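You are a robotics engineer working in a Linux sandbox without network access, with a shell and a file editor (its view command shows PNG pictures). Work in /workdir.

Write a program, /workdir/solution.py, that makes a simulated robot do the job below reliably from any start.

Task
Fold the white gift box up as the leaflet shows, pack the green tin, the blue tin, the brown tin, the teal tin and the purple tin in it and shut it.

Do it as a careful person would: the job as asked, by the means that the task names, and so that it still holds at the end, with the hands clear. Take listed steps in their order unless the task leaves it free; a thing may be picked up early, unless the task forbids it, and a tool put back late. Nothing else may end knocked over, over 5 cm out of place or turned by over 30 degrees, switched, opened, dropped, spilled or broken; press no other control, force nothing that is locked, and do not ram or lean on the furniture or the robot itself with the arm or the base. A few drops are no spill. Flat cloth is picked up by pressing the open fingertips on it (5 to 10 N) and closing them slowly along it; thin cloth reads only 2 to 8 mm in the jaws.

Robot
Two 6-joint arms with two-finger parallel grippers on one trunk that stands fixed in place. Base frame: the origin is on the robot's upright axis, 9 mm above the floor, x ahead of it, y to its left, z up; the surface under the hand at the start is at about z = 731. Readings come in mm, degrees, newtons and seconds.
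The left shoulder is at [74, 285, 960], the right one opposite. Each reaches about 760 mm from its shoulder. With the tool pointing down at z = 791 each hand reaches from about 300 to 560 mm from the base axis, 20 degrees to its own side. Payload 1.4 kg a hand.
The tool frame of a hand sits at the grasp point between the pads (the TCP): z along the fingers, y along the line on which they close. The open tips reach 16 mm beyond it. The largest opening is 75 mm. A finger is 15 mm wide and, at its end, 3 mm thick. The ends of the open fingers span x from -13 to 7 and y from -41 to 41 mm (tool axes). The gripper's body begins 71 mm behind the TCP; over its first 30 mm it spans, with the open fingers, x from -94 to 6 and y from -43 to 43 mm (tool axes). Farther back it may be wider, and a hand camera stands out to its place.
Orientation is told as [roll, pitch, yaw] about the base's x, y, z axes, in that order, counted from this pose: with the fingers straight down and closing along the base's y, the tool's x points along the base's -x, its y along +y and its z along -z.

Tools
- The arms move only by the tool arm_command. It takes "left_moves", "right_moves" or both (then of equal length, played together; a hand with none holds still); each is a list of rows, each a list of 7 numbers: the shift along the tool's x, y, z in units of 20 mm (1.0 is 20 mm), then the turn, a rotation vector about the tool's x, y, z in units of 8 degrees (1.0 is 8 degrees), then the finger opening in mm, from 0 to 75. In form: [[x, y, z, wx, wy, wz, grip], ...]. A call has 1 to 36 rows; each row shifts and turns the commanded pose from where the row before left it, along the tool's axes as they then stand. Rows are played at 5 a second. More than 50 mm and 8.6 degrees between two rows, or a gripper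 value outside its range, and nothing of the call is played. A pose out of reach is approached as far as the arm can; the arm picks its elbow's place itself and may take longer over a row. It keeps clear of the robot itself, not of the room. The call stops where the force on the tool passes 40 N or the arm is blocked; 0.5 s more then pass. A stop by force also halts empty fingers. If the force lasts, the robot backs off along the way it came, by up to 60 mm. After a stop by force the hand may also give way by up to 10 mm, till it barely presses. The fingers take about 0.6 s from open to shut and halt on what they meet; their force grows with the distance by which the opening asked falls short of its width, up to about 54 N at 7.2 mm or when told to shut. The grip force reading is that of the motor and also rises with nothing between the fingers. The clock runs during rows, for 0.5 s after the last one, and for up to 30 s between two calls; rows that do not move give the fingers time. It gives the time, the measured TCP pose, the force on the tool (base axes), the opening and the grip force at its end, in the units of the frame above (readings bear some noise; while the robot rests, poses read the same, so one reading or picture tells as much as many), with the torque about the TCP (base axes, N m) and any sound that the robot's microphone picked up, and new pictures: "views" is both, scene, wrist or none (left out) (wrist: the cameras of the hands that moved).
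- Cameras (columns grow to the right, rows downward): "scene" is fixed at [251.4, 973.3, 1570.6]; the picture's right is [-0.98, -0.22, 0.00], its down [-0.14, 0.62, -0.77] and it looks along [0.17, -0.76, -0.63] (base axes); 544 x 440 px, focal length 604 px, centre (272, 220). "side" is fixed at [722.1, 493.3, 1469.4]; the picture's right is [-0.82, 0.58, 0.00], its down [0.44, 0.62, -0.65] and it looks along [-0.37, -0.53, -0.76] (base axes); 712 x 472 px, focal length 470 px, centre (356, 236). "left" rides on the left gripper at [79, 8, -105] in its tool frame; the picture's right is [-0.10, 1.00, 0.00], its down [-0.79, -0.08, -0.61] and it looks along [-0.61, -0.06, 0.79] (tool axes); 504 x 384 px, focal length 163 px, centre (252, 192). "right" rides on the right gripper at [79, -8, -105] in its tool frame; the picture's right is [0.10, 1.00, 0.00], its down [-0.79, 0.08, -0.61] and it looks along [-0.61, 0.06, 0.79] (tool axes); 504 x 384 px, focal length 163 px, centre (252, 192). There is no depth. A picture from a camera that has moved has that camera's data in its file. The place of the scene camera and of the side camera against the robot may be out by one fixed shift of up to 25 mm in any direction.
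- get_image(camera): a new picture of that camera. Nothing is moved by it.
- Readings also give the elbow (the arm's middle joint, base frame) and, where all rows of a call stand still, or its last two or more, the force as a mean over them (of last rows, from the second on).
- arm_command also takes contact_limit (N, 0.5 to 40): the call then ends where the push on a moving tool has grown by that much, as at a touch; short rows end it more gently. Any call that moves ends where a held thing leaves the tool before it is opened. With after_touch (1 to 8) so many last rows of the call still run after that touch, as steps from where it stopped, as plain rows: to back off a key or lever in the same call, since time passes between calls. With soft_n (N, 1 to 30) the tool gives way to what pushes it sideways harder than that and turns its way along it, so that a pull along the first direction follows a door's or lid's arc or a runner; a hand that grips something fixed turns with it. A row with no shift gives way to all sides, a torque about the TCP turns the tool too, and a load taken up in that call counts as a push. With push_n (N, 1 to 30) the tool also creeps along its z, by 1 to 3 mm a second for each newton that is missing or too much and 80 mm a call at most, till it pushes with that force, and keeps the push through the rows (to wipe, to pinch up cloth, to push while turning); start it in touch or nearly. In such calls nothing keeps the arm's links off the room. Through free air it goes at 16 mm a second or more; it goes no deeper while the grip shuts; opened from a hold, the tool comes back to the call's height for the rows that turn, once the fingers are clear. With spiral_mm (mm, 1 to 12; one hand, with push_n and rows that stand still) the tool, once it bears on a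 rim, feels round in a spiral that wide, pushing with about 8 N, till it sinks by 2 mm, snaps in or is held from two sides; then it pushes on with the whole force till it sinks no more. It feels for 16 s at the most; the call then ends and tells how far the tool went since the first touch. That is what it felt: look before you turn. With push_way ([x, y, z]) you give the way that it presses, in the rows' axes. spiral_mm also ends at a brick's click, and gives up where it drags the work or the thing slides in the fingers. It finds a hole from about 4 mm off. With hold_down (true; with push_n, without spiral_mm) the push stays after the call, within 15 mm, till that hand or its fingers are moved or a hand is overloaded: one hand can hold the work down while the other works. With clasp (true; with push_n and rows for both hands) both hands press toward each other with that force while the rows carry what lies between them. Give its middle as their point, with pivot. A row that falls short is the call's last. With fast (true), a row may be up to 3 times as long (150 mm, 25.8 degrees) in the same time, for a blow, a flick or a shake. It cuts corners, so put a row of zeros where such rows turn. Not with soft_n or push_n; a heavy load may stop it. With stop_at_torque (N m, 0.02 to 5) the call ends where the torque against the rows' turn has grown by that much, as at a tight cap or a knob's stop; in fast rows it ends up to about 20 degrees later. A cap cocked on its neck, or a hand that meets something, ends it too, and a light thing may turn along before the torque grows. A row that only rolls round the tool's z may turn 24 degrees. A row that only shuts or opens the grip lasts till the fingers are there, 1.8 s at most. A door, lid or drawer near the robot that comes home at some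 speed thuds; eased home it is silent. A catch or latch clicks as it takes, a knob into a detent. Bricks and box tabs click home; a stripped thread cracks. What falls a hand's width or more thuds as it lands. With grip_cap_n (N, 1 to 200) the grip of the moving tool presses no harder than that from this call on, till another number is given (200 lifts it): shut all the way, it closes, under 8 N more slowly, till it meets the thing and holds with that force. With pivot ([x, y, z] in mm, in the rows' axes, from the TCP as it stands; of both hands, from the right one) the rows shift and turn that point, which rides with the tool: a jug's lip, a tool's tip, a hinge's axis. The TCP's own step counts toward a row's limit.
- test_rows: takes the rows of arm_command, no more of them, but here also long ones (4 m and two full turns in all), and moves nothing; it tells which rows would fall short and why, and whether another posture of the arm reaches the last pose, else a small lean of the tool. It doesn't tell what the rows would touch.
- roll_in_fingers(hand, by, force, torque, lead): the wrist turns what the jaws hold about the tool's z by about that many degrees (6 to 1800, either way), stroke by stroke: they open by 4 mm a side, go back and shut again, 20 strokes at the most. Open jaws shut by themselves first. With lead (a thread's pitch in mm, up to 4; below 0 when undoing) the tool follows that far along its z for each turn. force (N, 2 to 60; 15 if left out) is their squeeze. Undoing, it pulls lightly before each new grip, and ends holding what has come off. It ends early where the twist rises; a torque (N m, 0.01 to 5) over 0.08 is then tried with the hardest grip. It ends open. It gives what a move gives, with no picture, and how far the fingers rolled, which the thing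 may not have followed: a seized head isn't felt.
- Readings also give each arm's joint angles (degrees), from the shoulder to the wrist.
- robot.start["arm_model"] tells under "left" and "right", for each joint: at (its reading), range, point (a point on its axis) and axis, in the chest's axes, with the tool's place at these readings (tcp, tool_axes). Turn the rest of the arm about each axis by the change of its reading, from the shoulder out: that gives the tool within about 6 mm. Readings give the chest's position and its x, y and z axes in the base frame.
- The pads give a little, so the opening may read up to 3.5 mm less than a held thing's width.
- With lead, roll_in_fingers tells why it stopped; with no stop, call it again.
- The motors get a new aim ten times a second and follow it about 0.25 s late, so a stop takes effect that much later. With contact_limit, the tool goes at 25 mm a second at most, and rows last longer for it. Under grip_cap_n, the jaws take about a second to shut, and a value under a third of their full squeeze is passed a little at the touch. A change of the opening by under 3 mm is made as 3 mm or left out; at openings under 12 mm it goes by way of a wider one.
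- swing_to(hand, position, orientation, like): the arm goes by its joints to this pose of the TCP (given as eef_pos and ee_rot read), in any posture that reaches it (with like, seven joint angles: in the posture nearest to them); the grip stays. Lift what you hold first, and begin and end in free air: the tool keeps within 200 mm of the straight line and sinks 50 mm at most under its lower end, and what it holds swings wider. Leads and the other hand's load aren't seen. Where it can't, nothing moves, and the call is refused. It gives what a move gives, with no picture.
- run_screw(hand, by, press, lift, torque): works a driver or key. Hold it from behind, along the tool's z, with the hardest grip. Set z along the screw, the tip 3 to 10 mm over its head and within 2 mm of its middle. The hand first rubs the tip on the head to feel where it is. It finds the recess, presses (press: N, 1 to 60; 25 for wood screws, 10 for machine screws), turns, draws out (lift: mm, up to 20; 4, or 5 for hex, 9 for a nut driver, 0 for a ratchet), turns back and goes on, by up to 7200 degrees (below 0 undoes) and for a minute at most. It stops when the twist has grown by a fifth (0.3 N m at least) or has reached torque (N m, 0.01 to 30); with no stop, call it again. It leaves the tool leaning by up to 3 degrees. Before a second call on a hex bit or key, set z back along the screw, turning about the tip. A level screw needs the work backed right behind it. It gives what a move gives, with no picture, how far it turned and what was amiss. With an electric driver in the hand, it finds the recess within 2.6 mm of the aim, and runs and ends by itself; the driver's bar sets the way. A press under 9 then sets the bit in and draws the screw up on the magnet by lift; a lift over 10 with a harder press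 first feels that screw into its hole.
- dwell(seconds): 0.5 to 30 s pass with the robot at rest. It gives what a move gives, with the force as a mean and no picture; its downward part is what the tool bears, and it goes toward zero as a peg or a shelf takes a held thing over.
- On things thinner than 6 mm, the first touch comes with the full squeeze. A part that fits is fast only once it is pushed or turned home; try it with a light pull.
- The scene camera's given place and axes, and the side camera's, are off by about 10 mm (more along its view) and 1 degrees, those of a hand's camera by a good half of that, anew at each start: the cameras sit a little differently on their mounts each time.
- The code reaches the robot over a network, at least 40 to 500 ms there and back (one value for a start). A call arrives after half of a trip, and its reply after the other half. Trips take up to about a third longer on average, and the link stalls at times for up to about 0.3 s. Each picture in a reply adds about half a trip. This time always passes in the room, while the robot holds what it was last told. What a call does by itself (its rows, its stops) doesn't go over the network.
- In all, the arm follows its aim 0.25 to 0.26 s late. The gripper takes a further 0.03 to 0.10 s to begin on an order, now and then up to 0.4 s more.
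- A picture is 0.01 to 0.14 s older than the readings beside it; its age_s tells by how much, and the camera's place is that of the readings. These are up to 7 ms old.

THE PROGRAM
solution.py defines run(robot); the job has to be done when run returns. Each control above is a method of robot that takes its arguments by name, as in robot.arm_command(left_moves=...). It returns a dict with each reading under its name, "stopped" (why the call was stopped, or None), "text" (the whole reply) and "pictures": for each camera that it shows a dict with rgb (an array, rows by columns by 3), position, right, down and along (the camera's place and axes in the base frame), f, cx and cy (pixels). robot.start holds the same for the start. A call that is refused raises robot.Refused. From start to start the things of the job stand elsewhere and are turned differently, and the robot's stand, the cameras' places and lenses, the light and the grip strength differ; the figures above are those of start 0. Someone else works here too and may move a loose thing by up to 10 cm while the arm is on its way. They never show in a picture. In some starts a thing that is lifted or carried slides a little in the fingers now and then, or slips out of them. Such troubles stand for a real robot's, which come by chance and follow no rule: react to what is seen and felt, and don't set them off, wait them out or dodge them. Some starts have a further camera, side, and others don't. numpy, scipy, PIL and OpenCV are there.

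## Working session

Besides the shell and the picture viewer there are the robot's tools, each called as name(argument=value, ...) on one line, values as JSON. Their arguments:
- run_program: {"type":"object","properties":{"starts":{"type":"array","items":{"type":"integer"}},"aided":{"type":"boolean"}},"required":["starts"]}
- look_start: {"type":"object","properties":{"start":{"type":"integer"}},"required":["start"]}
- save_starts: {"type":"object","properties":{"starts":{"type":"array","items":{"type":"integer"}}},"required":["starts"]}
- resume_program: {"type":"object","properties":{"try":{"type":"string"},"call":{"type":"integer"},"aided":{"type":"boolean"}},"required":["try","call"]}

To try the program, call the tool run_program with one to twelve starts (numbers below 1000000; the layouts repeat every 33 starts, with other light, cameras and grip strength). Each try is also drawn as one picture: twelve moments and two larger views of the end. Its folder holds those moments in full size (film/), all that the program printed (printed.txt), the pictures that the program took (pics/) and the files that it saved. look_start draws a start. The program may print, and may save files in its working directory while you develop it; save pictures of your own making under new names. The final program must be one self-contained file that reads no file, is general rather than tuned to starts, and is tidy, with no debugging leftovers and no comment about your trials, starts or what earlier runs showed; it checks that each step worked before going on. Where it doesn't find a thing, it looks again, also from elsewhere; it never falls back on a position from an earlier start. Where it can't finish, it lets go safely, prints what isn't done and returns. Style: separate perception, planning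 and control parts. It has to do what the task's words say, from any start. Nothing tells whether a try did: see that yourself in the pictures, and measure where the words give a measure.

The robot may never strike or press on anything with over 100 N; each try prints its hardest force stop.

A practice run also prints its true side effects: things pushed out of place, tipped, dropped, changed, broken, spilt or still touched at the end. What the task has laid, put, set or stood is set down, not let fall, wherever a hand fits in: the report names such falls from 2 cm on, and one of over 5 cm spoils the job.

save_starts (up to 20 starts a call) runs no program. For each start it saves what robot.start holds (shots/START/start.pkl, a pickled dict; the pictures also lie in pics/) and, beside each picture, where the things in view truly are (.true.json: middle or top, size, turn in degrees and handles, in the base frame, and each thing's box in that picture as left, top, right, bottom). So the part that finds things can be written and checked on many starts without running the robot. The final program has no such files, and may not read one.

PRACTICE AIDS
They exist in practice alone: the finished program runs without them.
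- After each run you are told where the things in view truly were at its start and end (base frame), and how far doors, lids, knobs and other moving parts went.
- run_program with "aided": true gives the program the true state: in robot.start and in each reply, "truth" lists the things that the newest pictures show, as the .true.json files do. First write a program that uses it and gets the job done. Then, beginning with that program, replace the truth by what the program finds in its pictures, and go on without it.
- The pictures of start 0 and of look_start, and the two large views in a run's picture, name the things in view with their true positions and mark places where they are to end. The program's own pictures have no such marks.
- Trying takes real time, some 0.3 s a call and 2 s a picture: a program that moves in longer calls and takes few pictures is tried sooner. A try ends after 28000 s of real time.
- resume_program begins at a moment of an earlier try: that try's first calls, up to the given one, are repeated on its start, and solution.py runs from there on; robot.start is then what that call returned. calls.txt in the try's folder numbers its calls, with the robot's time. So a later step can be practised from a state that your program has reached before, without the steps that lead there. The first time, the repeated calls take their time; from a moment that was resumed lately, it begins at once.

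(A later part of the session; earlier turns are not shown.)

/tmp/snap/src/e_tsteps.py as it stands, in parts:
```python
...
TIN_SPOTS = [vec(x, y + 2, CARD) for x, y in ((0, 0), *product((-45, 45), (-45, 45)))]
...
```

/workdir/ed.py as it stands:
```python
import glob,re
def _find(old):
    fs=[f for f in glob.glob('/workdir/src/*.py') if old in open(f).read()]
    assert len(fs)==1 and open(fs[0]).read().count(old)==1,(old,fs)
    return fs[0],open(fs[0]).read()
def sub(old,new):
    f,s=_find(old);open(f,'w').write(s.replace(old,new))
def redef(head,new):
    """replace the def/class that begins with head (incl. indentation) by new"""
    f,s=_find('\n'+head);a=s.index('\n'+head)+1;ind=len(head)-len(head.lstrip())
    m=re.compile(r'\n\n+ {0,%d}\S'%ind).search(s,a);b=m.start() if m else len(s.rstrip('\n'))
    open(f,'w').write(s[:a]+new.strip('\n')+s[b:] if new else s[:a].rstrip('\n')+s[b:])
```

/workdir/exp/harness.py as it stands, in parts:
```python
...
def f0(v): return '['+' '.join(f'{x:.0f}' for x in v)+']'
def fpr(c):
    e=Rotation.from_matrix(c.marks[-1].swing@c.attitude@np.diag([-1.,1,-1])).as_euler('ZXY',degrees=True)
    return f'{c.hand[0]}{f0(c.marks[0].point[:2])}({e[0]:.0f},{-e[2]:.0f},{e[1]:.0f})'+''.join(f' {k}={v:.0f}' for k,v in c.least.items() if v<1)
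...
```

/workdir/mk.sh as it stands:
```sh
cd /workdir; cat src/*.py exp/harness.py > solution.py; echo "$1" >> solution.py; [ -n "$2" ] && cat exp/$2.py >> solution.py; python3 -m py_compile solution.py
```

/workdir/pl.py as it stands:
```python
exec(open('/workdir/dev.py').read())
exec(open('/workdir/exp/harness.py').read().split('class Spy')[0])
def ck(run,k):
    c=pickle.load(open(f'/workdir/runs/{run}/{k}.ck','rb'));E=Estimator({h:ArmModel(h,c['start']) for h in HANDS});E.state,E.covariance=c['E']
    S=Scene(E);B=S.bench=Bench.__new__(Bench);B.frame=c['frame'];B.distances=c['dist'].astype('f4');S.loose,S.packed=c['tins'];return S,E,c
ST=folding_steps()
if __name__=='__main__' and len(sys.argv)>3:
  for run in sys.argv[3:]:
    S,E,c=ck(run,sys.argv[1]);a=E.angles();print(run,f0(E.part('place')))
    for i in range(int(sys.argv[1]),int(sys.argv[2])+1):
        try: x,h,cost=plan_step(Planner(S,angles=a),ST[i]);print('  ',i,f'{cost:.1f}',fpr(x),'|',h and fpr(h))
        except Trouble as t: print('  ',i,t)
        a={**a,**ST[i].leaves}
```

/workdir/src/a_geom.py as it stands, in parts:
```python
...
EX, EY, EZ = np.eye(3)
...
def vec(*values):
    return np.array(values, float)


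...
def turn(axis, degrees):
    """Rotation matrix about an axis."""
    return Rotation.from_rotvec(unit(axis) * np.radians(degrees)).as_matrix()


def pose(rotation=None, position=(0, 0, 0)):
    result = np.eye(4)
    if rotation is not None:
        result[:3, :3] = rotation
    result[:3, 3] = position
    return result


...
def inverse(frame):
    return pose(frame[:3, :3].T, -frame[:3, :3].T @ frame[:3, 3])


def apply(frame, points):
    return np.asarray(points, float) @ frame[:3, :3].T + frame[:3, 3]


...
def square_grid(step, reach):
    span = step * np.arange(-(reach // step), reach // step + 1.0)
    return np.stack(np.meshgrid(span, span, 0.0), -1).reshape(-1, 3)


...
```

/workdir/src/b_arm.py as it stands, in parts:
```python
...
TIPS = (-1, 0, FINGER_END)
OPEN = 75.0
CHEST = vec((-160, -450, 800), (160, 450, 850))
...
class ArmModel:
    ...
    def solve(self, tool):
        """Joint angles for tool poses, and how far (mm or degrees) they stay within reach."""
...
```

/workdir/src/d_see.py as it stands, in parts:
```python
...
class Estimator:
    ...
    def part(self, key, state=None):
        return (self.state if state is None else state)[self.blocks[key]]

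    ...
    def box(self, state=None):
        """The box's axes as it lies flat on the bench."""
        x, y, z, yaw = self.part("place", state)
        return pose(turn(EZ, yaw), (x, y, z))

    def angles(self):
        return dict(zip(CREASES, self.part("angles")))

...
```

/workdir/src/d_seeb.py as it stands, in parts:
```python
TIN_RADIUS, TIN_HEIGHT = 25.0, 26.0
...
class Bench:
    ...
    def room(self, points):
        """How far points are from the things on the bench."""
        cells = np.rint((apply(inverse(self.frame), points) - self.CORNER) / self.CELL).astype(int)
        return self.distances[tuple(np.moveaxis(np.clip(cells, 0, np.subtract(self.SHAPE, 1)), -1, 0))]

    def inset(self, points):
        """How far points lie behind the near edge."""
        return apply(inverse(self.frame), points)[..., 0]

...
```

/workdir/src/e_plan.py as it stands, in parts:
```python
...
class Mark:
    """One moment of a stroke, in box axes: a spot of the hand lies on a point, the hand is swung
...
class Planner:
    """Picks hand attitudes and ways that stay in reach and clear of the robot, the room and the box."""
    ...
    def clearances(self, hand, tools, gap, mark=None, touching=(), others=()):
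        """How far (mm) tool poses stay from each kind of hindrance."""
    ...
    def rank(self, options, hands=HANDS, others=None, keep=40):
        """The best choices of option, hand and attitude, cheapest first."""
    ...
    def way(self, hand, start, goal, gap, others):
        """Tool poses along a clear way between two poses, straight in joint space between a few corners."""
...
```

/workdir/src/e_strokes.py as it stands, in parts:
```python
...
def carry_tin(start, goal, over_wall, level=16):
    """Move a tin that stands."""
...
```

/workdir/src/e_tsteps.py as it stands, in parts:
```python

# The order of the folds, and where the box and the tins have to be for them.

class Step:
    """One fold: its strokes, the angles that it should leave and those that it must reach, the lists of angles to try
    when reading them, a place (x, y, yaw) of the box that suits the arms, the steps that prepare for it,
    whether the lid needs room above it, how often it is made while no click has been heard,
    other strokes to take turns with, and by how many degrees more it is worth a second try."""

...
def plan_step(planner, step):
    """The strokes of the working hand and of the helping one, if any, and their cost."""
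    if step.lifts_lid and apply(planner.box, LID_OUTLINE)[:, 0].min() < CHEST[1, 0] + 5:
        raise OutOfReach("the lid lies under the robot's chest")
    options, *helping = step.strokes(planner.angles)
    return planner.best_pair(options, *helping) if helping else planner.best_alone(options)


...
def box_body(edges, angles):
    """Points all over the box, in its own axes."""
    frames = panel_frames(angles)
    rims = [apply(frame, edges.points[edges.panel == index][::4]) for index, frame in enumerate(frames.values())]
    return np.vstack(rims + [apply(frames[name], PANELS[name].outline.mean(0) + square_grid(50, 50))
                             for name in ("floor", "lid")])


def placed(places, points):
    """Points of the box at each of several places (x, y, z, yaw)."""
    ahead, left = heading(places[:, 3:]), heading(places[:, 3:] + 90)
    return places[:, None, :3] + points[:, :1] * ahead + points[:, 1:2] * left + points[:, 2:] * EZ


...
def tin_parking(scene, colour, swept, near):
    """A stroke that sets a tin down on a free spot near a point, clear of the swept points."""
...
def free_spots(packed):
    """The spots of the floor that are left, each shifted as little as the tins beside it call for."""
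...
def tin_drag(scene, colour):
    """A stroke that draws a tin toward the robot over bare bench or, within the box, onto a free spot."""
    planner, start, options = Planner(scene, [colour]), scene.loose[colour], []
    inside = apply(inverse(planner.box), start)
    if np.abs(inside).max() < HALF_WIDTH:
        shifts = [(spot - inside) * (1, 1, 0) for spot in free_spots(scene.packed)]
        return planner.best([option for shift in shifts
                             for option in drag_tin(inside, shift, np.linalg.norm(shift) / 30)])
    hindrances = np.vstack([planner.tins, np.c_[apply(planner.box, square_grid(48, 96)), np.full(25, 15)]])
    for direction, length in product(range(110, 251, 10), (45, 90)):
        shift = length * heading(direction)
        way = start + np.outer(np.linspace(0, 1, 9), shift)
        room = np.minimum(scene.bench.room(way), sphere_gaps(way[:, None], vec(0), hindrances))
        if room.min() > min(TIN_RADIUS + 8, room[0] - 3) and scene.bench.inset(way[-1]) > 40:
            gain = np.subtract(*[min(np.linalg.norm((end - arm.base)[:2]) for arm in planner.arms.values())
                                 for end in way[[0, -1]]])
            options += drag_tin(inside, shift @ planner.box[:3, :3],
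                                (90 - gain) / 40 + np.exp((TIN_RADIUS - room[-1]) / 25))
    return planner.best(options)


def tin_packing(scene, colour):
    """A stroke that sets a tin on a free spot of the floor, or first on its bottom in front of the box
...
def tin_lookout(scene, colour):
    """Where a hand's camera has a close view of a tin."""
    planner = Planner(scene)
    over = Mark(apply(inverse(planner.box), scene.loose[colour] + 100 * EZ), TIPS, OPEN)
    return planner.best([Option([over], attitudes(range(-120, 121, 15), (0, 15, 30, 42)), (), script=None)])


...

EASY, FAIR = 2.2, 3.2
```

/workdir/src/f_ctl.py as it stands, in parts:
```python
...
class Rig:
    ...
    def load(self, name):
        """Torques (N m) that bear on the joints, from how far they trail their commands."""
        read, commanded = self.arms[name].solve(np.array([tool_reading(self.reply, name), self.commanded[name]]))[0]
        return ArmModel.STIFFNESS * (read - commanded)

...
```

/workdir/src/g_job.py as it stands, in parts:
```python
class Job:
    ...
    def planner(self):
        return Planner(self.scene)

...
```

View /workdir/v/m.png

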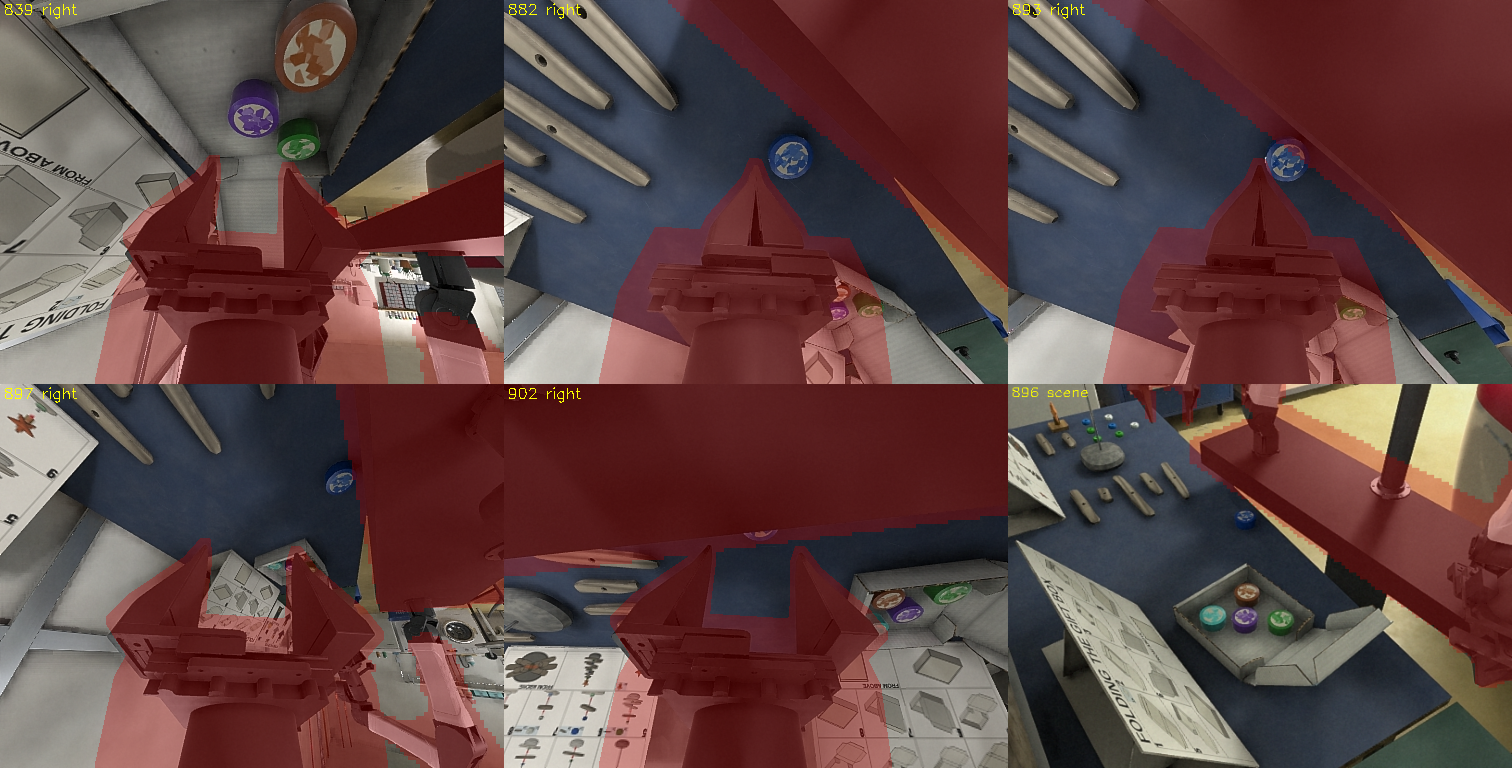

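```bash
cd /workdir && python3 - <<'E'
exec(open('/workdir/ed.py').read())
sub('''    """A stroke that draws a tin toward the robot over bare bench or, within the box, onto a free spot."""
''','''    """A stroke that draws a tin over bare bench toward an arm and away from the chest
    or, within the box, onto a free spot."""
    def remoteness(place):
        return (min(np.linalg.norm((place - arm.base)[:2]) for arm in planner.arms.values())
                + 2.5 * max(0, CLEAR_OF_CHEST - place[0]))

''')
sub('product(range(110, 251, 10), (45, 90))','product(range(0, 360, 10), (45, 90))')
sub('''        if room.min() > min(TIN_RADIUS + 8, room[0] - 3) and scene.bench.inset(way[-1]) > 40:
            gain = np.subtract(*[min(np.linalg.norm((end - arm.base)[:2]) for arm in planner.arms.values())
                                 for end in way[[0, -1]]])
''','''        gain = remoteness(start) - remoteness(way[-1])
        if gain > 0 and room.min() > min(TIN_RADIUS + 8, room[0] - 3) and scene.bench.inset(way[-1]) > 40:
''')
sub('''    planner = Planner(scene)
    over = Mark(apply(inverse(planner.box), scene.loose[colour] + 100 * EZ), TIPS, OPEN)
''','''    planner, place = Planner(scene), np.maximum(scene.loose[colour], (CLEAR_OF_CHEST, -np.inf, 0))
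    over = Mark(apply(inverse(planner.box), place + 100 * EZ), TIPS, OPEN)
''')
sub('''# The order of the folds, and where the box and the tins have to be for them.

class''','''# The order of the folds, and where the box and the tins have to be for them.

EASY, FAIR = 2.2, 3.2
CLEAR_OF_CHEST = CHEST[1, 0] + 120


class''')
sub('''

EASY, FAIR = 2.2, 3.2

''','''
''') if 0 else None
E
tail -5 src/e_tsteps.py; grep -n "EASY, FAIR" src/*.py
```

```text
        raise Trouble(f"the {hand} hand has nowhere to wait")
    return min(choices, key=cost)


EASY, FAIR = 2.2, 3.2
src/e_tsteps.py:5:EASY, FAIR = 2.2, 3.2
src/e_tsteps.py:296:EASY, FAIR = 2.2, 3.2
```

```bash
cd /workdir && python3 - <<'E'
p='/workdir/src/e_tsteps.py';t=open(p).read();assert t.endswith('\n\n\nEASY, FAIR = 2.2, 3.2\n');open(p,'w').write(t[:-len('\n\nEASY, FAIR = 2.2, 3.2\n')])
E
cat > t_b2.py <<'E'
exec(open('/workdir/pl.py').read().split("if __name__")[0])
import time
S,E,c=ck('126_start317',18);print(f0(E.part('place')),S.bench.inset(vec(200,-230,730)))
for k in ('green','purple','teal','brown'): S.loose.pop(k)
S.packed={k:TIN_SPOTS[i] for k,i in zip(('green','purple','teal','brown'),(0,1,2,3))}
for p in [(213,-246),(206,-250),(193,-214),(188,-221),(180,-200),(170,-250),(160,-250),(200,-150),(225,-300)]:
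    S.loose['blue']=vec(*p,732);pl=Planner(S,['blue']);t=time.time()
    ch=pl.rank([o for s in free_spots(S.packed) for o in carry_tin(apply(inverse(pl.box),S.loose['blue']),s,True)],keep=1)
    s=f'{p} carry '+(f'{ch[0].cost:.1f} {fpr(ch[0])}' if ch else '-')
    try: d=tin_drag(S,'blue');s+=f' | drag {d.cost:.1f} {fpr(d)} -> {f0(apply(pl.box,d.goal))}'
    except OutOfReach: s+=' | no drag'
    l=tin_lookout(S,'blue');print(s,'| look',fpr(l),f'{time.time()-t:.0f}s')
E
python3 t_b2.py
```

```text
[395 29 734 2] 59.03917931144835
(213, -246) carry 6.3 r[-190 -270](-80,-15,0) reach=0 box=-2 tins=-0 | drag 1.8 r[-209 -235](28,-12,40) -> [258 -324 732] | look r[-123 -272](45,-0,0) 6s
(206, -250) carry 6.3 r[-197 -274](-80,-15,0) reach=0 box=-2 tins=-0 | drag 3.1 r[-216 -239](28,-12,56) trunk=0 -> [251 -328 732] | look r[-123 -276](45,-0,0) 5s
(193, -214) carry 7.2 r[-209 -238](-70,-15,0) box=-2 tins=-2 | drag 5.7 r[-215 -198](8,-12,0) trunk=-3 -> [209 -303 732] | look r[-122 -240](-45,-0,0) 4s
(188, -221) carry 10.3 r[-214 -245](-70,-15,0) box=-2 trunk=-3 tins=-2 | drag 10.9 l[-224 -262](-32,-12,-56) trunk=-4 -> [233 -143 732] | look r[-122 -247](-45,-0,0) 3s
(180, -200) carry 6.4 r[-221 -223](-80,-15,0) reach=0 box=-2 trunk=0 tins=-0 | no drag | look r[-121 -226](-30,-0,0) 3s
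(170, -250) carry - | no drag | look r[-123 -276](45,-0,0) 3s
(160, -250) carry - | no drag | look r[-123 -276](45,-0,0) 3s
(200, -150) carry 6.2 r[-200 -174](-80,-15,0) reach=0 box=-2 tins=-0 | drag 1.4 r[-206 -134](8,-12,0) -> [216 -239 732] | look r[-120 -176](-30,-0,0) 4s
(225, -300) carry 2.4 r[-179 -325](-75,-0,0) trunk=0 | drag 1.4 r[-206 -354](-42,-12,-20) -> [283 -231 732] | look r[-124 -326](45,-0,0) 7s
```

```bash
cd /workdir && python3 - <<'E'
exec(open('/workdir/ed.py').read())
redef('def tin_packing(','''def tin_packing(scene, colour):
    """A stroke that sets a tin on a free spot of the floor. Where there is none, one that first sets it
    on its bottom in front of the box, or else one that draws it to where it can be gripped."""
    planner = Planner(scene, [colour])
    start = apply(inverse(planner.box), scene.loose[colour])
    spots = [] if colour in scene.on_edge else free_spots(scene.packed)
    choices = planner.rank([option for spot in spots for option in carry_tin(start, spot, True)], keep=1)
    choices = [choice for choice in choices if choice.cost < FAIR]
    if choices:
        return min(choices, key=lambda choice: choice.cost + (choice.goal[0] + choice.goal[1] / 2) / 150)
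    with suppress(OutOfReach):
        body = apply(planner.box, box_body(scene.estimator.edges, planner.angles))
        return tin_parking(scene, colour, body, apply(planner.box, (0, -200, 0)))
    return tin_drag(scene, colour)
''')
E
sed -n '/^def tin_packing/,/^def lookouts/p' src/e_tsteps.py
cat > t_b2.py <<'E'
exec(open('/workdir/pl.py').read().split("if __name__")[0])
import time
S,E,c=ck('126_start317',18);print(f0(E.part('place')),S.bench.inset(vec(200,-230,730)))
for k in ('green','purple','teal','brown'): S.loose.pop(k)
S.packed={k:TIN_SPOTS[i] for k,i in zip(('green','purple','teal','brown'),(0,1,2,3))}
for p in [(213,-246),(206,-250),(193,-214),(188,-221),(180,-200),(200,-150),(720,-300),(260,-320)]:
    S.loose['blue']=vec(*p,732);pl=Planner(S,['blue']);t=time.time()
    try: d=tin_packing(S,'blue');s=f' {"carry" if hasattr(d,"level") else "drag"} {d.cost:.1f} {fpr(d)} -> {f0(apply(pl.box,d.goal))}'
    except OutOfReach: s=' | none'
    print(p,s,f'{time.time()-t:.0f}s')
E
python3 t_b2.py
```

```text
def tin_packing(scene, colour):
    """A stroke that sets a tin on a free spot of the floor. Where there is none, one that first sets it
    on its bottom in front of the box, or else one that draws it to where it can be gripped."""
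    planner = Planner(scene, [colour])
    start = apply(inverse(planner.box), scene.loose[colour])
    spots = [] if colour in scene.on_edge else free_spots(scene.packed)
    choices = planner.rank([option for spot in spots for option in carry_tin(start, spot, True)], keep=1)
    choices = [choice for choice in choices if choice.cost < FAIR]
    if choices:
        return min(choices, key=lambda choice: choice.cost + (choice.goal[0] + choice.goal[1] / 2) / 150)
    with suppress(OutOfReach):
        body = apply(planner.box, box_body(scene.estimator.edges, planner.angles))
        return tin_parking(scene, colour, body, apply(planner.box, (0, -200, 0)))
    return tin_drag(scene, colour)


def tin_lookout(scene, colour):
    """Where a hand's camera has a close view of a tin."""
    planner, place = Planner(scene), np.maximum(scene.loose[colour], (CLEAR_OF_CHEST, -np.inf, 0))
    over = Mark(apply(inverse(planner.box), place + 100 * EZ), TIPS, OPEN)
    return planner.best([Option([over], attitudes(range(-120, 121, 15), (0, 15, 30, 42)), (), script=None)])


def lookouts(planner, target, spots):
[395 29 734 2] 59.03917931144835
(213, -246)  carry 0.8 r[-190 -270](-45,-15,0) -> [410 -171 732] 0s
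(206, -250)  carry 0.8 r[-197 -274](-45,-15,0) -> [410 -171 732] 0s
(193, -214)  carry 1.0 r[-209 -238](-55,-15,-0) -> [410 -171 732] 0s
(188, -221)  carry 2.9 r[-214 -245](-55,-15,-0) trunk=-2 -> [410 -171 732] 0s
(180, -200)  carry 1.3 r[-221 -223](-40,-15,0) trunk=0 -> [410 -171 732] 0s
(200, -150)  carry 0.9 r[-200 -174](-30,-15,0) -> [410 -171 732] 0s
(720, -300)  carry 1.0 r[316 -338](-0,42,0) -> [410 -171 732] 0s
(260, -320)  carry 0.4 r[-145 -345](60,30,0) -> [440 79 737] 0s
```

```bash
cd /workdir && python3 - <<'E'
exec(open('/workdir/ed.py').read())
sub('''    choices = [choice for choice in choices if choice.cost < FAIR]
    if choices:''','''    choices = [choice for choice in choices if choice.cost < FAIR + 2 * (np.linalg.norm(start - HANDY_SPOT) < 60)]
    if choices:''')
sub('body, apply(planner.box, (0, -200, 0)))','body, apply(planner.box, HANDY_SPOT))')
sub('CLEAR_OF_CHEST = CHEST[1, 0] + 120\n','CLEAR_OF_CHEST, HANDY_SPOT = CHEST[1, 0] + 120, vec(0, -200, 0)\n')
E
./mk.sh "RESUME=[('126_start317',18)]"; sed -n '/^13 /,$p' runs/126_start267/printed.txt | cut -c1-200; cat t_plan.py; python3 t_plan.py 126_start267,14
```

```text
13 loosening the lid #626
  goal [384 -40 14] []
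    r[-92 -40](90,-0,0) #629 
  moved #647 box[384 -42 742 14] err[-0 2 -3 1] front ear+=81/90
    r[0 35](-60,-0,0) #650  -0.3
    l[0 372](-0,-0,-6) #657  -0.4
  check #682 box[383 -41 742 14] err[-1 3 -3 1] front ear+=81/90 lid=4/-1
14 raising the back wall #682
  goal [373 -41 10] []
    r[-92 -40](90,-0,0) #685 
  moved #705 box[375 -43 742 10] err[-0 3 -3 1] front ear+=81/90
raising the back wall: the two hands can't get there together
  check #709 box[375 -44 742 10] err[-0 2 -3 1] front ear+=81/90 back=-0/1 lid=4/3
  goal [375 -44 10] []
    r[0 35](-60,-0,0) #712  -0.4
    l[0 372](-0,15,-6) #719  -0.7
  check #746 box[375 -43 742 10] err[-0 3 -3 1] front ear+=81/90 lid=6/5
  goal [365 -23 10] []
    l[-92 -40](-90,15,0) #749 
  moved #767 box[363 -23 742 10] err[-0 2 -3 1] front ear+=81/90
raising the back wall: the two hands can't get there together
  check #771 box[363 -23 742 10] err[-0 2 -3 1] front ear+=80/90 back=1/3 lid=6/5
  goal [363 -23 10] []
raising the back wall: the two hands can't get there together
  check #775 box[363 -23 742 10] err[-0 2 -3 1] front ear+=80/90 back=1/3 lid=6/5
  goal [363 -23 10] []
raising the back wall: the two hands can't get there together
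  check #779 box[363 -23 742 10] err[-0 2 -3 1] front ear+=80/90 back=1/3 lid=6/5
  goal [363 -23 10] []
raising the back wall: the two hands can't get there together
  check #783 box[363 -23 742 10] err[-0 2 -3 1] front ear+=80/90 back=1/3 lid=6/5
  goal [363 -23 10] []
raising the back wall: the two hands can't get there together
  check #787 box[363 -23 742 10] err[-0 2 -3 1] front ear+=80/90 back=1/3 lid=6/5
  goal [363 -23 10] []
raising the back wall: the two hands can't get there together
  check #791 box[363 -23 742 10] err[-0 2 -3 1] front ear+=80/90 back=1/3 lid=6/5
Not done from raising the back wall on: the fold doesn't hold
END 2258s 436M cpu 646s calls 791 views 182 every row is in reach
                                                                                                                                                                                                        
"""t_plan.py RUN,ck[,x,y,yaw] ... : plan view"""
exec(open('/workdir/pl.py').read().split("if __name__")[0])
def planview(S,goals=(),tag=''):
    E=S.estimator;k=.5;P=lambda p:(int((650-p[1])*k),int((850-p[0])*k))
    yy,xx=np.meshgrid(650-np.arange(600)/k,850-np.arange(400)/k);pts=np.dstack([xx,yy,0*xx+E.box()[2,3]])
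    I=np.full((400,600,3),230,np.uint8);I[S.bench.inset(pts)<0]=150;I[(xx<160)&(abs(yy)<450)]-=40;I[S.bench.room(pts)<1]=(90,90,200);I[S.bench.room(pts+100*EZ)<1]=(40,40,120)
    for B,col in [(E.box(),(0,0,0))]+[(g,(0,150,0)) for g in goals]:
        for n,F in panel_frames(E.angles()).items(): cv2.polylines(I,[np.array([P(p) for p in apply(B@F,PANELS[n].outline)])],True,col,1)
    for c,p in S.loose.items(): cv2.circle(I,P(p),12,(200,0,0),1);cv2.putText(I,c[:2],(P(p)[0]-8,P(p)[1]+4),0,.4,(200,0,0))
    cv2.putText(I,tag,(3,14),0,.5,(0,0,0));return I
if __name__=='__main__':
    ims=[]
    for a in sys.argv[1:]:
        r,k,*g=a.split(',');S,E,c=ck(r,k);g=list(map(float,g));ims.append(planview(S,[pose(turn(EZ,g[2]),(*g[:2],0))] if g else [],r))
    grid(ims,2)
```

View /workdir/v/m.png

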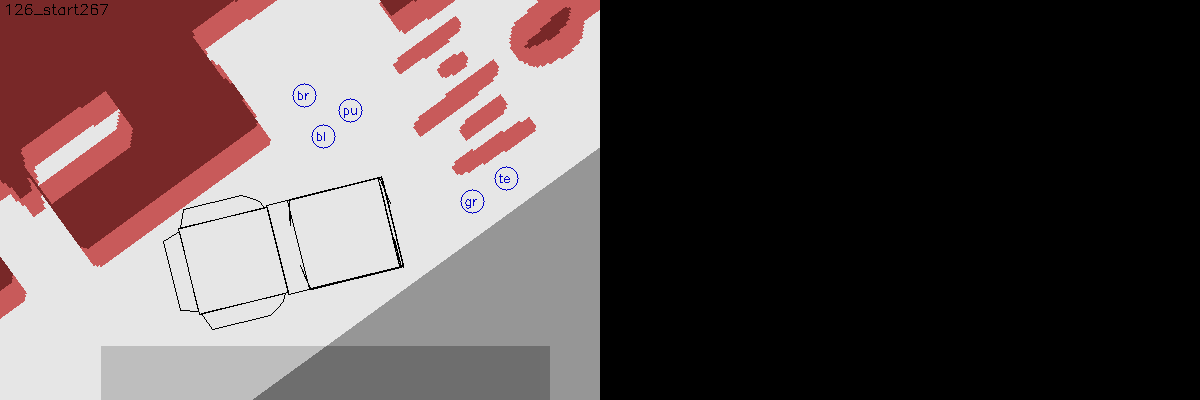

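resume_program(try="126_start317", call=767, aided=true)

```text
start 317: the program ran to its end; ended at 1748 s after 200 calls; force stops 2, the hardest at 40 N; side effects: none; picture: runs/130_start317/film.png
truly, at the start (base frame, mm): white gift box middle [362.0, 14.0, 738.0], turned 16.0 degrees; tin middle [401.0, -287.0, 749.0], turned -101.0 degrees; white gift box inside top [361.0, 15.0, 739.0], turned 16.0 degrees; tin middle [213.0, -246.0, 749.0], turned -81.0 degrees; tin middle [290.0, -235.0, 749.0], turned -1.0 degrees; tin middle [598.0, -341.0, 749.0], turned -48.0 degrees; tin middle [499.0, -233.0, 749.0], turned 147.0 degrees; white gift box left side middle [253.0, -18.0, 738.0], turned to 0.0 degrees (shut 90.0, open 0.0); white gift box left back ear middle [220.0, 95.0, 738.0], turned to 0.0 degrees (shut 90.0, open 0.0); white gift box back wall middle [329.0, 127.0, 738.0], turned to -0.0 degrees (shut 90.0, open 0.0); white gift box left front ear middle [287.0, -133.0, 738.0], turned to 0.0 degrees (shut 90.0, open 0.0); white gift box front wall middle [395.0, -100.0, 738.0], turned to -0.0 degrees (shut 90.0, open 0.0); white gift box wall top middle [402.0, -124.0, 738.0], turned to 0.0 degrees (shut 90.0, open 0.0); white gift box right side middle [471.0, 46.0, 738.0], turned to 0.0 degrees (shut 90.0, open 0.0); white gift box left lid wing middle [197.0, 209.0, 738.0], turned to 0.0 degrees (shut 90.0, open 0.0); driftwood stick middle [345.0, -477.0, 745.0], turned -96.0 degrees
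truly, at the end (base frame, mm): drag knob middle [340.0, 518.0, 746.0], turned -98.0 degrees; driftwood stick middle [225.0, -470.0, 745.0], turned -101.0 degrees; driftwood stick middle [282.0, -493.0, 745.0], turned -100.0 degrees; driftwood stick middle [345.0, -477.0, 745.0], turned -96.0 degrees; new spool middle [439.0, 504.0, 756.0], turned 172.0 degrees; driftwood stick middle [400.0, -520.0, 745.0], turned -104.0 degrees; driftwood stick middle [462.0, -509.0, 745.0], turned -97.0 degrees; corroded spool middle [567.0, 486.0, 756.0], turned 172.0 degrees; white gift box back wall middle [391.0, 132.0, 760.0], turned to 88.1 degrees (shut 90.0, open 0.0); stone tree base middle [322.0, -681.0, 866.0], turned -98.0 degrees; white gift box wall top middle [401.0, -58.0, 782.0], turned to 80.5 degrees (shut 90.0, open 0.0); white gift box front wall middle [401.0, -62.0, 760.0], turned to 89.4 degrees (shut 90.0, open 0.0); white gift box inner wall middle [401.0, -55.0, 761.0], turned to 98.5 degrees (shut 90.0, open 0.0); white gift box lid middle [396.0, 41.0, 778.0], turned to 93.9 degrees (shut 90.0, open 0.0)
truly, parts that move: white gift box left side turns from 90 (shut) to 0 (open) degrees: 0 at the start, 0 to 137.5 on the way, 89.4 at the end; white gift box left back ear turns from 90 (shut) to 0 (open) degrees: 0 at the start, -6.4 to 135.4 on the way, 89.4 at the end; white gift box back wall turns from 90 (shut) to 0 (open) degrees: -0 at the start, -0 to 90.6 on the way, 88.1 at the end; white gift box left front ear turns from 90 (shut) to 0 (open) degrees: 0 at the start, -6.4 to 140.4 on the way, 89.5 at the end; white gift box front wall turns from 90 (shut) to 0 (open) degrees: -0 at the start, -1 to 90.8 on the way, 89.4 at the end; white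 gift box wall top turns from 90 (shut) to 0 (open) degrees: 0 at the start, 0 to 115.6 on the way, 80.5 at the end; white gift box right side turns from 90 (shut) to 0 (open) degrees: 0 at the start, 0 to 137.4 on the way, 89.5 at the end; white gift box left lid wing turns from 90 (shut) to 0 (open) degrees: 0 at the start, 0 to 154 on the way, 91.2 at the end
                                                                                                                                                                                                                                                                                                                                                                                                                                                                                                                                                                                                                                                                                                                                                                                                                                                                                                                                                                                                                                                                                                                                                                                                                                                                                                                                                                                                                                                                                                                                                                                                                                                                                                                                                                                                                                                                                                                                                                                                                                                                                                                   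                                                                                                                                                                                                                                                                                                                                                                                                                                                                               .
```

```bash
cd /workdir && cut -c1-200 runs/130_start317/printed.txt | head -30; cat > t_c.py <<'E'
exec(open('/workdir/pl.py').read().split("if __name__")[0])
from multiprocessing import Pool
run,k,st=sys.argv[1],sys.argv[2],int(sys.argv[3])
S,E,c=ck(run,k);here=E.part('place');a=E.angles();body=box_body(E.edges,a)
if st==14: a={**a,'lid':6,'back':1}
def job(p):
    P=np.array([[p[0],p[1],here[2],p[2]]])
    if S.bench.room(placed(P,body)).min()<=0: return '   X'
    if S.bench.inset(placed(P,square_grid(85,85))).min()<=0: return '   E'
    pl=Planner(S,list(S.loose),pose(turn(EZ,p[2]),P[0,:3]),a)
    try: return f'{plan_step(pl,ST[st])[2]:4.1f}'
    except OutOfReach as t:
        if 'chest' in str(t): return '   C'
        return '   p' if pl.rank(ST[st].strokes(a)[0],keep=1) else '   -'
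if __name__=='__main__':
    xs=range(340,561,30);ys=range(100,-181,-40)
    with Pool(8) as pool:
        for yaw in eval(sys.argv[4]):
            print('yaw',yaw,'y:',*ys);R=pool.map(job,[(x,y,yaw) for x in xs for y in ys])
            for i,x in enumerate(xs): print('  ',x,*R[i*len(ys):(i+1)*len(ys)])
E
nproc; time python3 t_c.py 126_start267 14 14 "(-10,0,10,20,30,40)"
```

```text
18 pack #767
  tins gr[402 -295]e8 pu[501 -241]e8 te[602 -352]e12 br[292 -241]e6 bl[213 -250]e4
    r[-119 -265](45,-0,0) #770 [-46 -44 3]
     brown packed [-47 -45 3] e5
    r[-16 -330](-45,-0,0) #790 [-46 48 3]
     green packed [-44 47 3] e9
    r[88 -275](75,30,0) #814 [0 2 3]
     purple packed [-2 2 3] e5
    r[-199 -274](125,-15,0) #840 [46 -44 3]
packing the blue tin: right hand would fall short: row 3 (row 3: the arm would meet the robot's body; short by 6.0 mm and 0.0 degrees; no clear posture reaches the last pose from here; it does with th
    r[183 -389](-10,30,0) #854 [46 -44 3]
     teal packed [45 -42 3] e10
    r[-198 -275](-45,-15,0) #878 [9 -200 -2]
     blue  [11 -200 -2] e12
    r[14 -198](30,30,0) #898 [46 48 3]
     blue packed [41 49 3] e8
  check #927 box[395 30 734 2] err[-1 -8 -2 -1] back=38/38 lid=12/12
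19 shutting the lid #927
    l[0 244](0,15,-50) #930 
     miss [1.7 2.7 1.4]
     miss [2.4 4.4 1.2]
     miss [3.6 5.3 7.6]
    r[0 4](0,15,-4) #935 
  check #967 box[397 26 734 2] err[1 -9 -2 -1] back ear+=81/90 back ear-=82/89 back=88/88 lid=93/94 flap=75/86
END 210s 201M cpu 32s calls 967 views 27 every row is in reach
                                                                                                                                                                                                        
2
yaw -10 y: 100 60 20 -20 -60 -100 -140 -180
   340    X    X    X    X    X    E    E    E
   370    X    X    X    X    X    X    E    E
   400    X    X    X    X    X    X    X    E
   430    X    X    X    X    X    X    X    X
   460    X    X    X    X    X    X    X    X
   490    X    X    X    X    X    X    X    X
   520    X    X    X    X    X    X    X    X
   550    X    X    X    X    X    X    X    X
yaw 0 y: 100 60 20 -20 -60 -100 -140 -180
   340    X    X    X    X    E    E    E    E
   370    X    X    X    X    X    E    E    E
   400    X    X    X    X    X    X    E    E
   430    X    X    X    X    X    X    X    X
   460    X    X    X    X    X    X    X    X
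   490    X    X    X    X    X    X    X    X
   520    X    X    X    X    X    X    X    X
   550    X    X    X    X    X    X    X    X
yaw 10 y: 100 60 20 -20 -60 -100 -140 -180
   340    X    X    X    -    E    E    E    E
   370    X    X    X    X    -    E    E    E
   400    X    X    X    X    X    -    -    X
   430    X    X    X    X    X    X    -    X
   460    X    X    X    X    X    X    X    X
   490    X    X    X    X    X    X    X    X
   520    X    X    X    X    X    X    X    X
   550    X    X    X    X    X    X    X    X
yaw 20 y: 100 60 20 -20 -60 -100 -140 -180
   340    X    C    C    C    C    E    E    E
   370    X    X    C    C    C    C    E    E
   400    X    X    X    -    -    -    -    E
   430    X    X    X    X    -    -    -    X
   460    X    X    X    X    X    -    -    X
   490    X    X    X    X    X    X    X    X
   520    X    X    X    X    X    X    X    X
   550    X    X    X    X    X    X    X    X
yaw 30 y: 100 60 20 -20 -60 -100 -140 -180
   340    C    C    C    C    C    E    E    E
   370    C    C    C    C    C    C    E    E
   400    X    C    C    C    C    C    C    E
   430    X    X    -    -    -    -    -    -
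   460    X    X    X    -    -    -    -    X
   490    X    X    X    X    -    -    X    X
   520    X    X    X    X    X    -    X    X
   550    X    X    X    X    X    X    X    X
yaw 40 y: 100 60 20 -20 -60 -100 -140 -180
   340    C    C    C    C    C    E    E    E
   370    C    C    C    C    C    C    E    E
   400    C    C    C    C    C    C    C    E
   430    C    C    C    C    C    C    C    C
   460    X    -    -    -    -    -    -    X
   490    X    X    -    -    -    -    X    X
   520    X    X    X    -    -    -    X    X
   550    X    X    X    X    -    X    X    X
real	0m17.517s
user	0m33.313s
sys	0m0.464s
```

```bash
cd /workdir && cat > t_c2.py <<'E'
exec(open('/workdir/pl.py').read().split("if __name__")[0])
run,k,st=sys.argv[1],sys.argv[2],int(sys.argv[3])
S,E,c=ck(run,k);here=E.part('place');a={**E.angles(),'lid':6,'back':1}
print(E.arms['left'].limits.T)
for p in eval(sys.argv[4]):
    pl=Planner(S,list(S.loose),pose(turn(EZ,p[2]),(*p[:2],here[2])),a);print(p)
    for io,o in enumerate(ST[st].strokes(a)[0]):
        for hand in ('left',):
            tools=np.array([pl.box@m.tools(o.attitudes) for m in o.keys]);J,M=pl.arms[hand].solve(tools)
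            C=[pl.clearances(hand,t,m.gap,m,o.touching) for m,t in zip(o.keys,tools)]
            s=''
            for i in range(len(o.attitudes)):
                s+=' | '+' '.join(f'{kd[:3]}{min(cc[kd][i] for cc in C):.0f}@{np.argmin([cc[kd][i] for cc in C])}' for kd in C[0] if min(cc[kd][i] for cc in C)<1)
            print('  ',io,hand[0],len(o.keys),s)
E
python3 t_c2.py 126_start267 14 14 "[(375,-44,10),(400,-100,10),(430,-140,10),(430,-60,20),(460,-100,20),(490,-60,30)]"; sed -n 60,100p src/b_arm.py; ls runs/126_start267/film
```

```text
[[-148.  -88.    2.  -88.    2. -118.]
 [ 173.  118.  175.   88.  178.  118.]]
(375, -44, 10)
   0 l 17  | rea-66@11 tru-1@2 thi-36@0 | rea-47@11 tru-21@2 | rea-32@11 tru-31@1 | rea-27@12 tru-31@0 | rea-20@11 tru-31@0
   1 l 17  | rea-1355@5 tru-7@1 | rea-59@7 thi-6@0 | rea-70@11 thi-33@1 | rea-79@11 thi-44@1 | rea-88@11 thi-44@0
   2 l 17  | rea-82@11 thi-44@1 | rea-60@11 tru-9@1 thi-18@2 | rea-43@11 tru-31@1 | rea-29@11 tru-31@1 | rea-18@12 tru-31@1
   3 l 17  | rea-1355@5 thi-11@0 | rea-70@11 thi-25@0 | rea-86@11 thi-44@1 | rea-1356@16 thi-44@1 | rea-1355@15 thi-44@0
   4 l 17  | rea-100@11 thi-44@1 | rea-75@11 thi-43@2 | rea-55@11 thi-18@2 | rea-40@11 tru-8@1 | rea-21@11 tru-17@1
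   5 l 17  | rea-1355@5 thi-21@0 | rea-86@11 thi-44@1 | rea-104@11 thi-44@1 | rea-1356@16 thi-44@1 | rea-126@11 thi-44@0
(400, -100, 10)
   0 l 17  | rea-121@11 thi-33@0 | rea-103@11 tru-16@1 | rea-88@11 tru-31@1 | rea-76@11 tru-31@1 | rea-62@11 tru-50@1
   1 l 17  | rea-88@11 | rea-111@11 | rea-125@11 thi-24@1 | rea-134@11 thi-44@1 | rea-142@11 thi-44@0
   2 l 17  | rea-137@11 thi-43@0 | rea-115@11 thi-18@0 | rea-98@11 tru-8@1 | rea-85@11 tru-18@1 | rea-69@11 tru-27@1
   3 l 17  | rea-99@11 | rea-1355@5 thi-28@0 | rea-141@11 thi-44@1 | rea-1355@7 thi-44@1 | rea-160@11 thi-44@0
   4 l 17  | rea-154@11 thi-44@1 | rea-130@11 thi-43@0 | rea-111@11 thi-8@0 | rea-96@11 | rea-78@11
   5 l 17  | rea-1355@2 thi-21@0 | rea-1355@5 thi-43@0 | rea-158@11 thi-44@1 | rea-168@11 thi-44@1 | rea-179@11 thi-44@0
(430, -140, 10)
   0 l 17  | rea-168@11 thi-33@0 | rea-149@11 | rea-133@11 tru-12@1 | rea-122@11 tru-23@1 | rea-107@11 tru-35@0
   1 l 17  | rea-134@11 | rea-1355@2 | rea-172@11 thi-28@0 | rea-181@11 thi-44@1 | rea-190@11 thi-44@0
   2 l 17  | rea-184@11 thi-43@0 | rea-162@11 thi-8@0 | rea-144@11 | rea-131@11 | rea-115@11 tru-0@0
   3 l 17  | rea-146@11 | rea-1355@3 thi-33@0 | rea-1355@5 thi-44@1 | rea-197@11 thi-44@1 | rea-1355@7 thi-44@0
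   4 l 17  | rea-201@11 thi-43@0 | rea-176@11 thi-43@0 | rea-157@11 | rea-142@11 | rea-124@11
   5 l 17  | rea-159@11 thi-21@0 | rea-187@11 thi-43@0 | rea-205@11 thi-44@1 | rea-215@11 thi-44@1 | rea-227@11 thi-44@0
(430, -60, 20)
   0 l 17  | rea-115@11 tru-11@2 thi-3@0 | rea-100@11 tru-27@2 | rea-88@11 tru-31@0 | rea-79@11 tru-59@1 | rea-67@11 tru-66@1
   1 l 17  | rea-88@11 tru-26@1 | rea-107@11 | rea-1355@5 | rea-126@11 thi-19@1 | rea-133@11 thi-44@0
   2 l 17  | rea-129@11 thi-38@0 | rea-111@11 tru-18@1 | rea-97@11 tru-31@1 | rea-86@11 tru-31@1 | rea-72@11 tru-64@1
   3 l 17  | rea-97@11 | rea-1355@4 thi-6@0 | rea-132@11 thi-28@0 | rea-141@11 thi-44@1 | rea-149@11 thi-44@0
   4 l 17  | rea-144@11 thi-43@0 | rea-123@11 thi-13@0 | rea-107@11 tru-13@1 | rea-94@11 tru-20@1 | rea-79@11 tru-33@1
   5 l 17  | rea-107@11 thi-6@0 | rea-1355@6 thi-33@0 | rea-148@11 thi-44@1 | rea-157@11 thi-44@1 | rea-167@11 thi-44@0
(460, -100, 20)
   0 l 17  | rea-162@11 thi-3@0 | rea-147@11 tru-19@1 | rea-134@11 tru-31@1 | rea-125@11 tru-51@1 | rea-113@11 tru-66@1
   1 l 17  | rea-134@11 | rea-154@11 | rea-165@11 | rea-172@11 thi-14@1 | rea-180@11 thi-44@0
   2 l 17  | rea-175@11 thi-33@0 | rea-157@11 | rea-143@11 tru-16@1 | rea-132@11 tru-23@1 | rea-118@11 tru-50@0
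   3 l 17  | rea-143@11 | rea-165@11 thi-11@0 | rea-1355@4 thi-28@0 | rea-187@11 thi-44@1 | rea-195@11 thi-44@0
   4 l 17  | rea-190@11 thi-43@0 | rea-169@11 thi-8@0 | rea-153@11 | rea-141@11 | rea-125@11 tru-16@0
   5 l 17  | rea-154@11 thi-11@0 | rea-179@11 thi-33@0 | rea-1355@6 thi-44@1 | rea-203@11 thi-44@1 | rea-212@11 thi-44@0
(490, -60, 30)
   0 l 17  | rea-159@11 tru-8@2 | rea-148@11 tru-25@0 | rea-139@11 tru-66@1 | rea-131@11 tru-66@1 | rea-122@11 tru-66@0
   1 l 17  | rea-137@11 tru-32@1 | rea-153@11 tru-6@1 | rea-162@11 | rea-1355@3 | rea-173@11 thi-9@0
   2 l 17  | rea-170@11 | rea-156@11 tru-19@1 | rea-145@11 tru-34@1 | rea-136@11 tru-63@1 | rea-125@11 tru-66@0
   3 l 17  | rea-144@11 tru0@1 | rea-163@11 | rea-1355@2 thi-6@0 | rea-1355@4 thi-18@0 | rea-187@11 thi-44@0
   4 l 17  | rea-182@11 thi-33@0 | rea-166@11 tru-1@1 | rea-153@11 tru-15@1 | rea-142@11 tru-31@1 | rea-130@11 tru-60@0
   5 l 17  | rea-152@11 | rea-174@11 thi-21@0 | rea-1355@3 thi-33@0 | rea-194@11 thi-44@1 | rea-202@11 thi-44@0
        return np.sin(a) * out + np.cos(a) * EZ

    def _plane(self, q1):
        a = np.radians(self.mirror * q1)
        return (np.stack([np.cos(a), np.sin(a), 0 * a], -1), np.stack([-np.sin(a), np.cos(a), 0 * a], -1))

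    def chain(self, q):
        """Tool pose, and a point on and the direction of each joint's axis."""
        q = np.asarray(q, float)
        out, across = self._plane(q[..., 0])
        pitch = q[..., 1:4].sum(-1)
        shoulder = self.base + self.shoulder * out
        elbow = shoulder + self.upper * self._pitched(out, q[..., 1])
        knuckle = elbow + self.fore * self._pitched(out, q[..., 1] + q[..., 2] - self.crank)
        along, back = self._pitched(out, pitch), self._pitched(out, pitch + 90)
        wrist = knuckle + self.link * along
        swing = np.radians(self.mirror * (q[..., 4] - 90))[..., None]
        spin = np.radians(self.mirror * q[..., 5])[..., None]
        z = np.cos(swing) * along - np.sin(swing) * across
        x = np.cos(spin) * back + np.sin(spin) * np.cross(z, back)
        tool = np.zeros(q.shape[:-1] + (4, 4))
        tool[..., :3, :3] = np.stack([x, np.cross(z, x), z], -1)
        tool[..., :3, 3] = wrist - tool[..., :3, :3] @ self.wrist
        tool[..., 3, 3] = 1
        points = np.stack([self.base + 0 * out, shoulder, elbow, knuckle, wrist, wrist], -2)
        axes = np.stack([self.mirror * EZ + 0 * out, across, across, across, self.mirror * back, self.mirror * z], -2)
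        return tool, points, axes

    def solve(self, tool):
        """Joint angles for tool poses, and how far (mm or degrees) they stay within reach."""
        wrist = tool[..., :3, 3] + tool[..., :3, :3] @ self.wrist - self.base
        q1 = self.mirror * np.degrees(np.arctan2(wrist[..., 1], wrist[..., 0]))
        out, across = self._plane(q1)
        x, z = tool[..., :3, 0], tool[..., :3, 2]
        q5 = 90 - self.mirror * np.degrees(np.arcsin(np.clip((z * across).sum(-1), -1, 1)))
        pitch = np.degrees(np.arctan2((z * out).sum(-1), z[..., 2])) % 360
        back = self._pitched(out, pitch + 90)
        q6 = self.mirror * np.degrees(np.arctan2((x * np.cross(z, back)).sum(-1), (x * back).sum(-1)))
        knuckle = wrist - self.link * self._pitched(out, pitch) - self.shoulder * out
        span = np.linalg.norm(knuckle, axis=-1)
        bend = np.arccos(np.clip((span ** 2 - self.upper ** 2 - self.fore ** 2) / (2 * self.upper * self.fore), -1, 1))
00_0s.png
01_120s.png
02_190s.png
03_319s.png
04_573s.png
05_753s.png
06_912s.png
07_1056s.png
08_1318s.png
09_1504s.png
10_1566s.png
11_1627s.png
```

View /workdir/runs/126_start267/film.png

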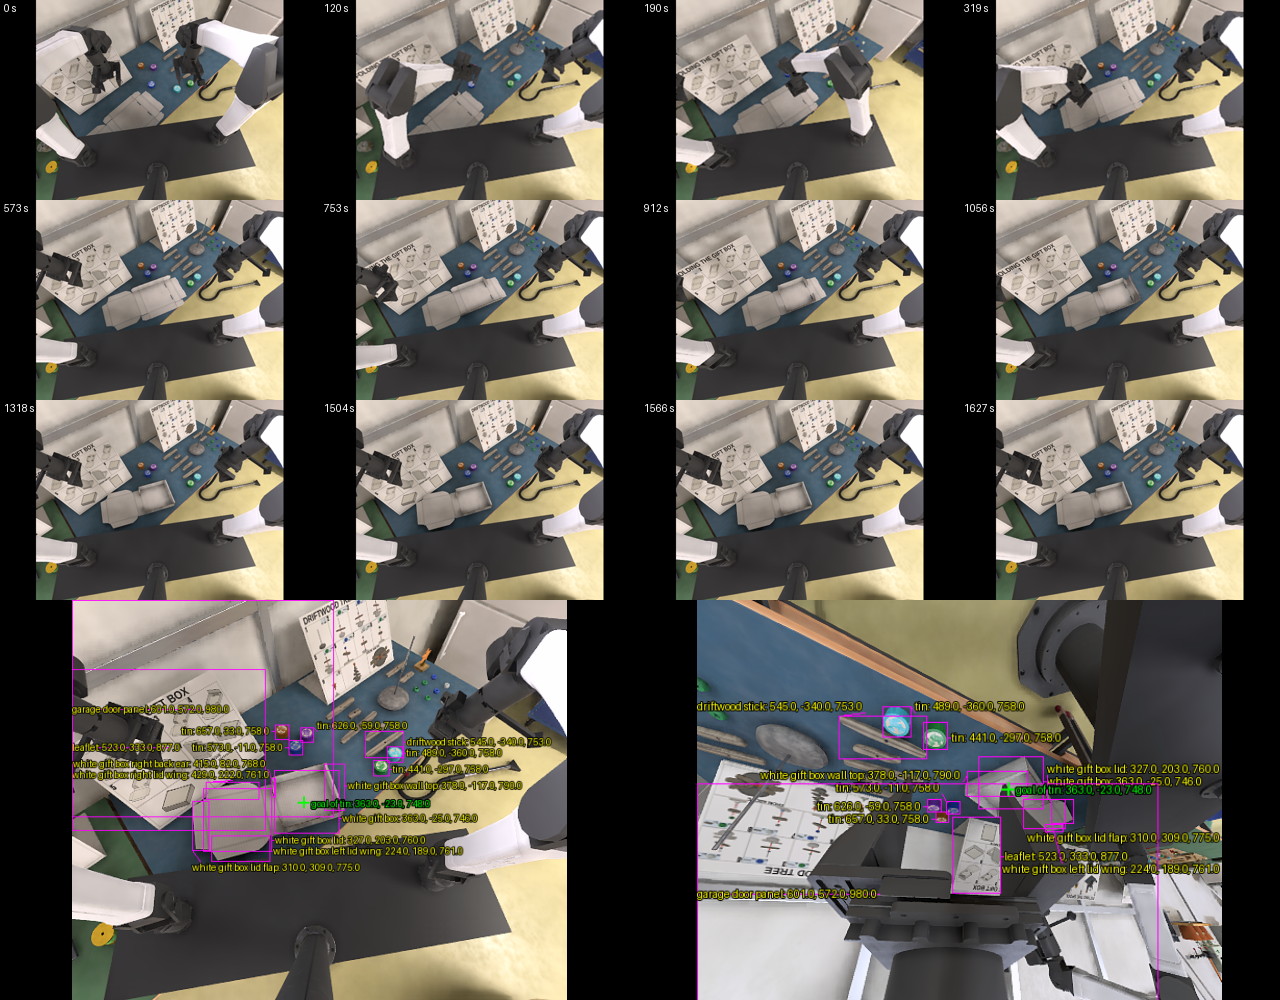

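```bash
cd /workdir && python3 - <<'E'
import json,glob
seen=0
for d in sorted(glob.glob('shots/*'))[:60]:
    for f in glob.glob(d+'/pics/*.true.json')+glob.glob(d+'/*.true.json'):
        T=json.load(open(f));T=T if isinstance(T,list) else T.get('things',T)
        L=[t for t in T if 'leaflet' in t['name'] or 'sheet' in t['name'] or 'card' in t['name']]
        if L and seen<5: print(d,L[0]);seen+=1;break
E
ls shots | tr '\n' ' '; python3 - <<'E'
import cv2,glob,numpy as np
fs=[sorted(glob.glob(f'/workdir/runs/{r}/pics/*{c}.png'))[0] for r,c in (('126_start267','scene'),('126_start317','scene'),('126_start302','scene'))]
cv2.imwrite('/workdir/v/m.png',np.hstack([cv2.resize(cv2.imread(f),(600,480)) for f in fs]))
E
```

```text
shots/11 {'name': 'leaflet', 'centre': [527.0, 378.0, 866.0], 'size': [420.0, 193.0, 265.0], 'yaw': -56.0, 'tilt': 0, 'foot_top_z': [733.0, 999.0], 'box': [370, 117, 546, 301]}
0 1 10 11 12 13 14 15 16 17 18 19 2 20 21 22 23 24 25 26 27 28 29 297 298 299 3 30 300 301 302 303 304 305 306 307 308 309 31 310 311 312 313 314 315 316 4 5 6 7 8 9 
```

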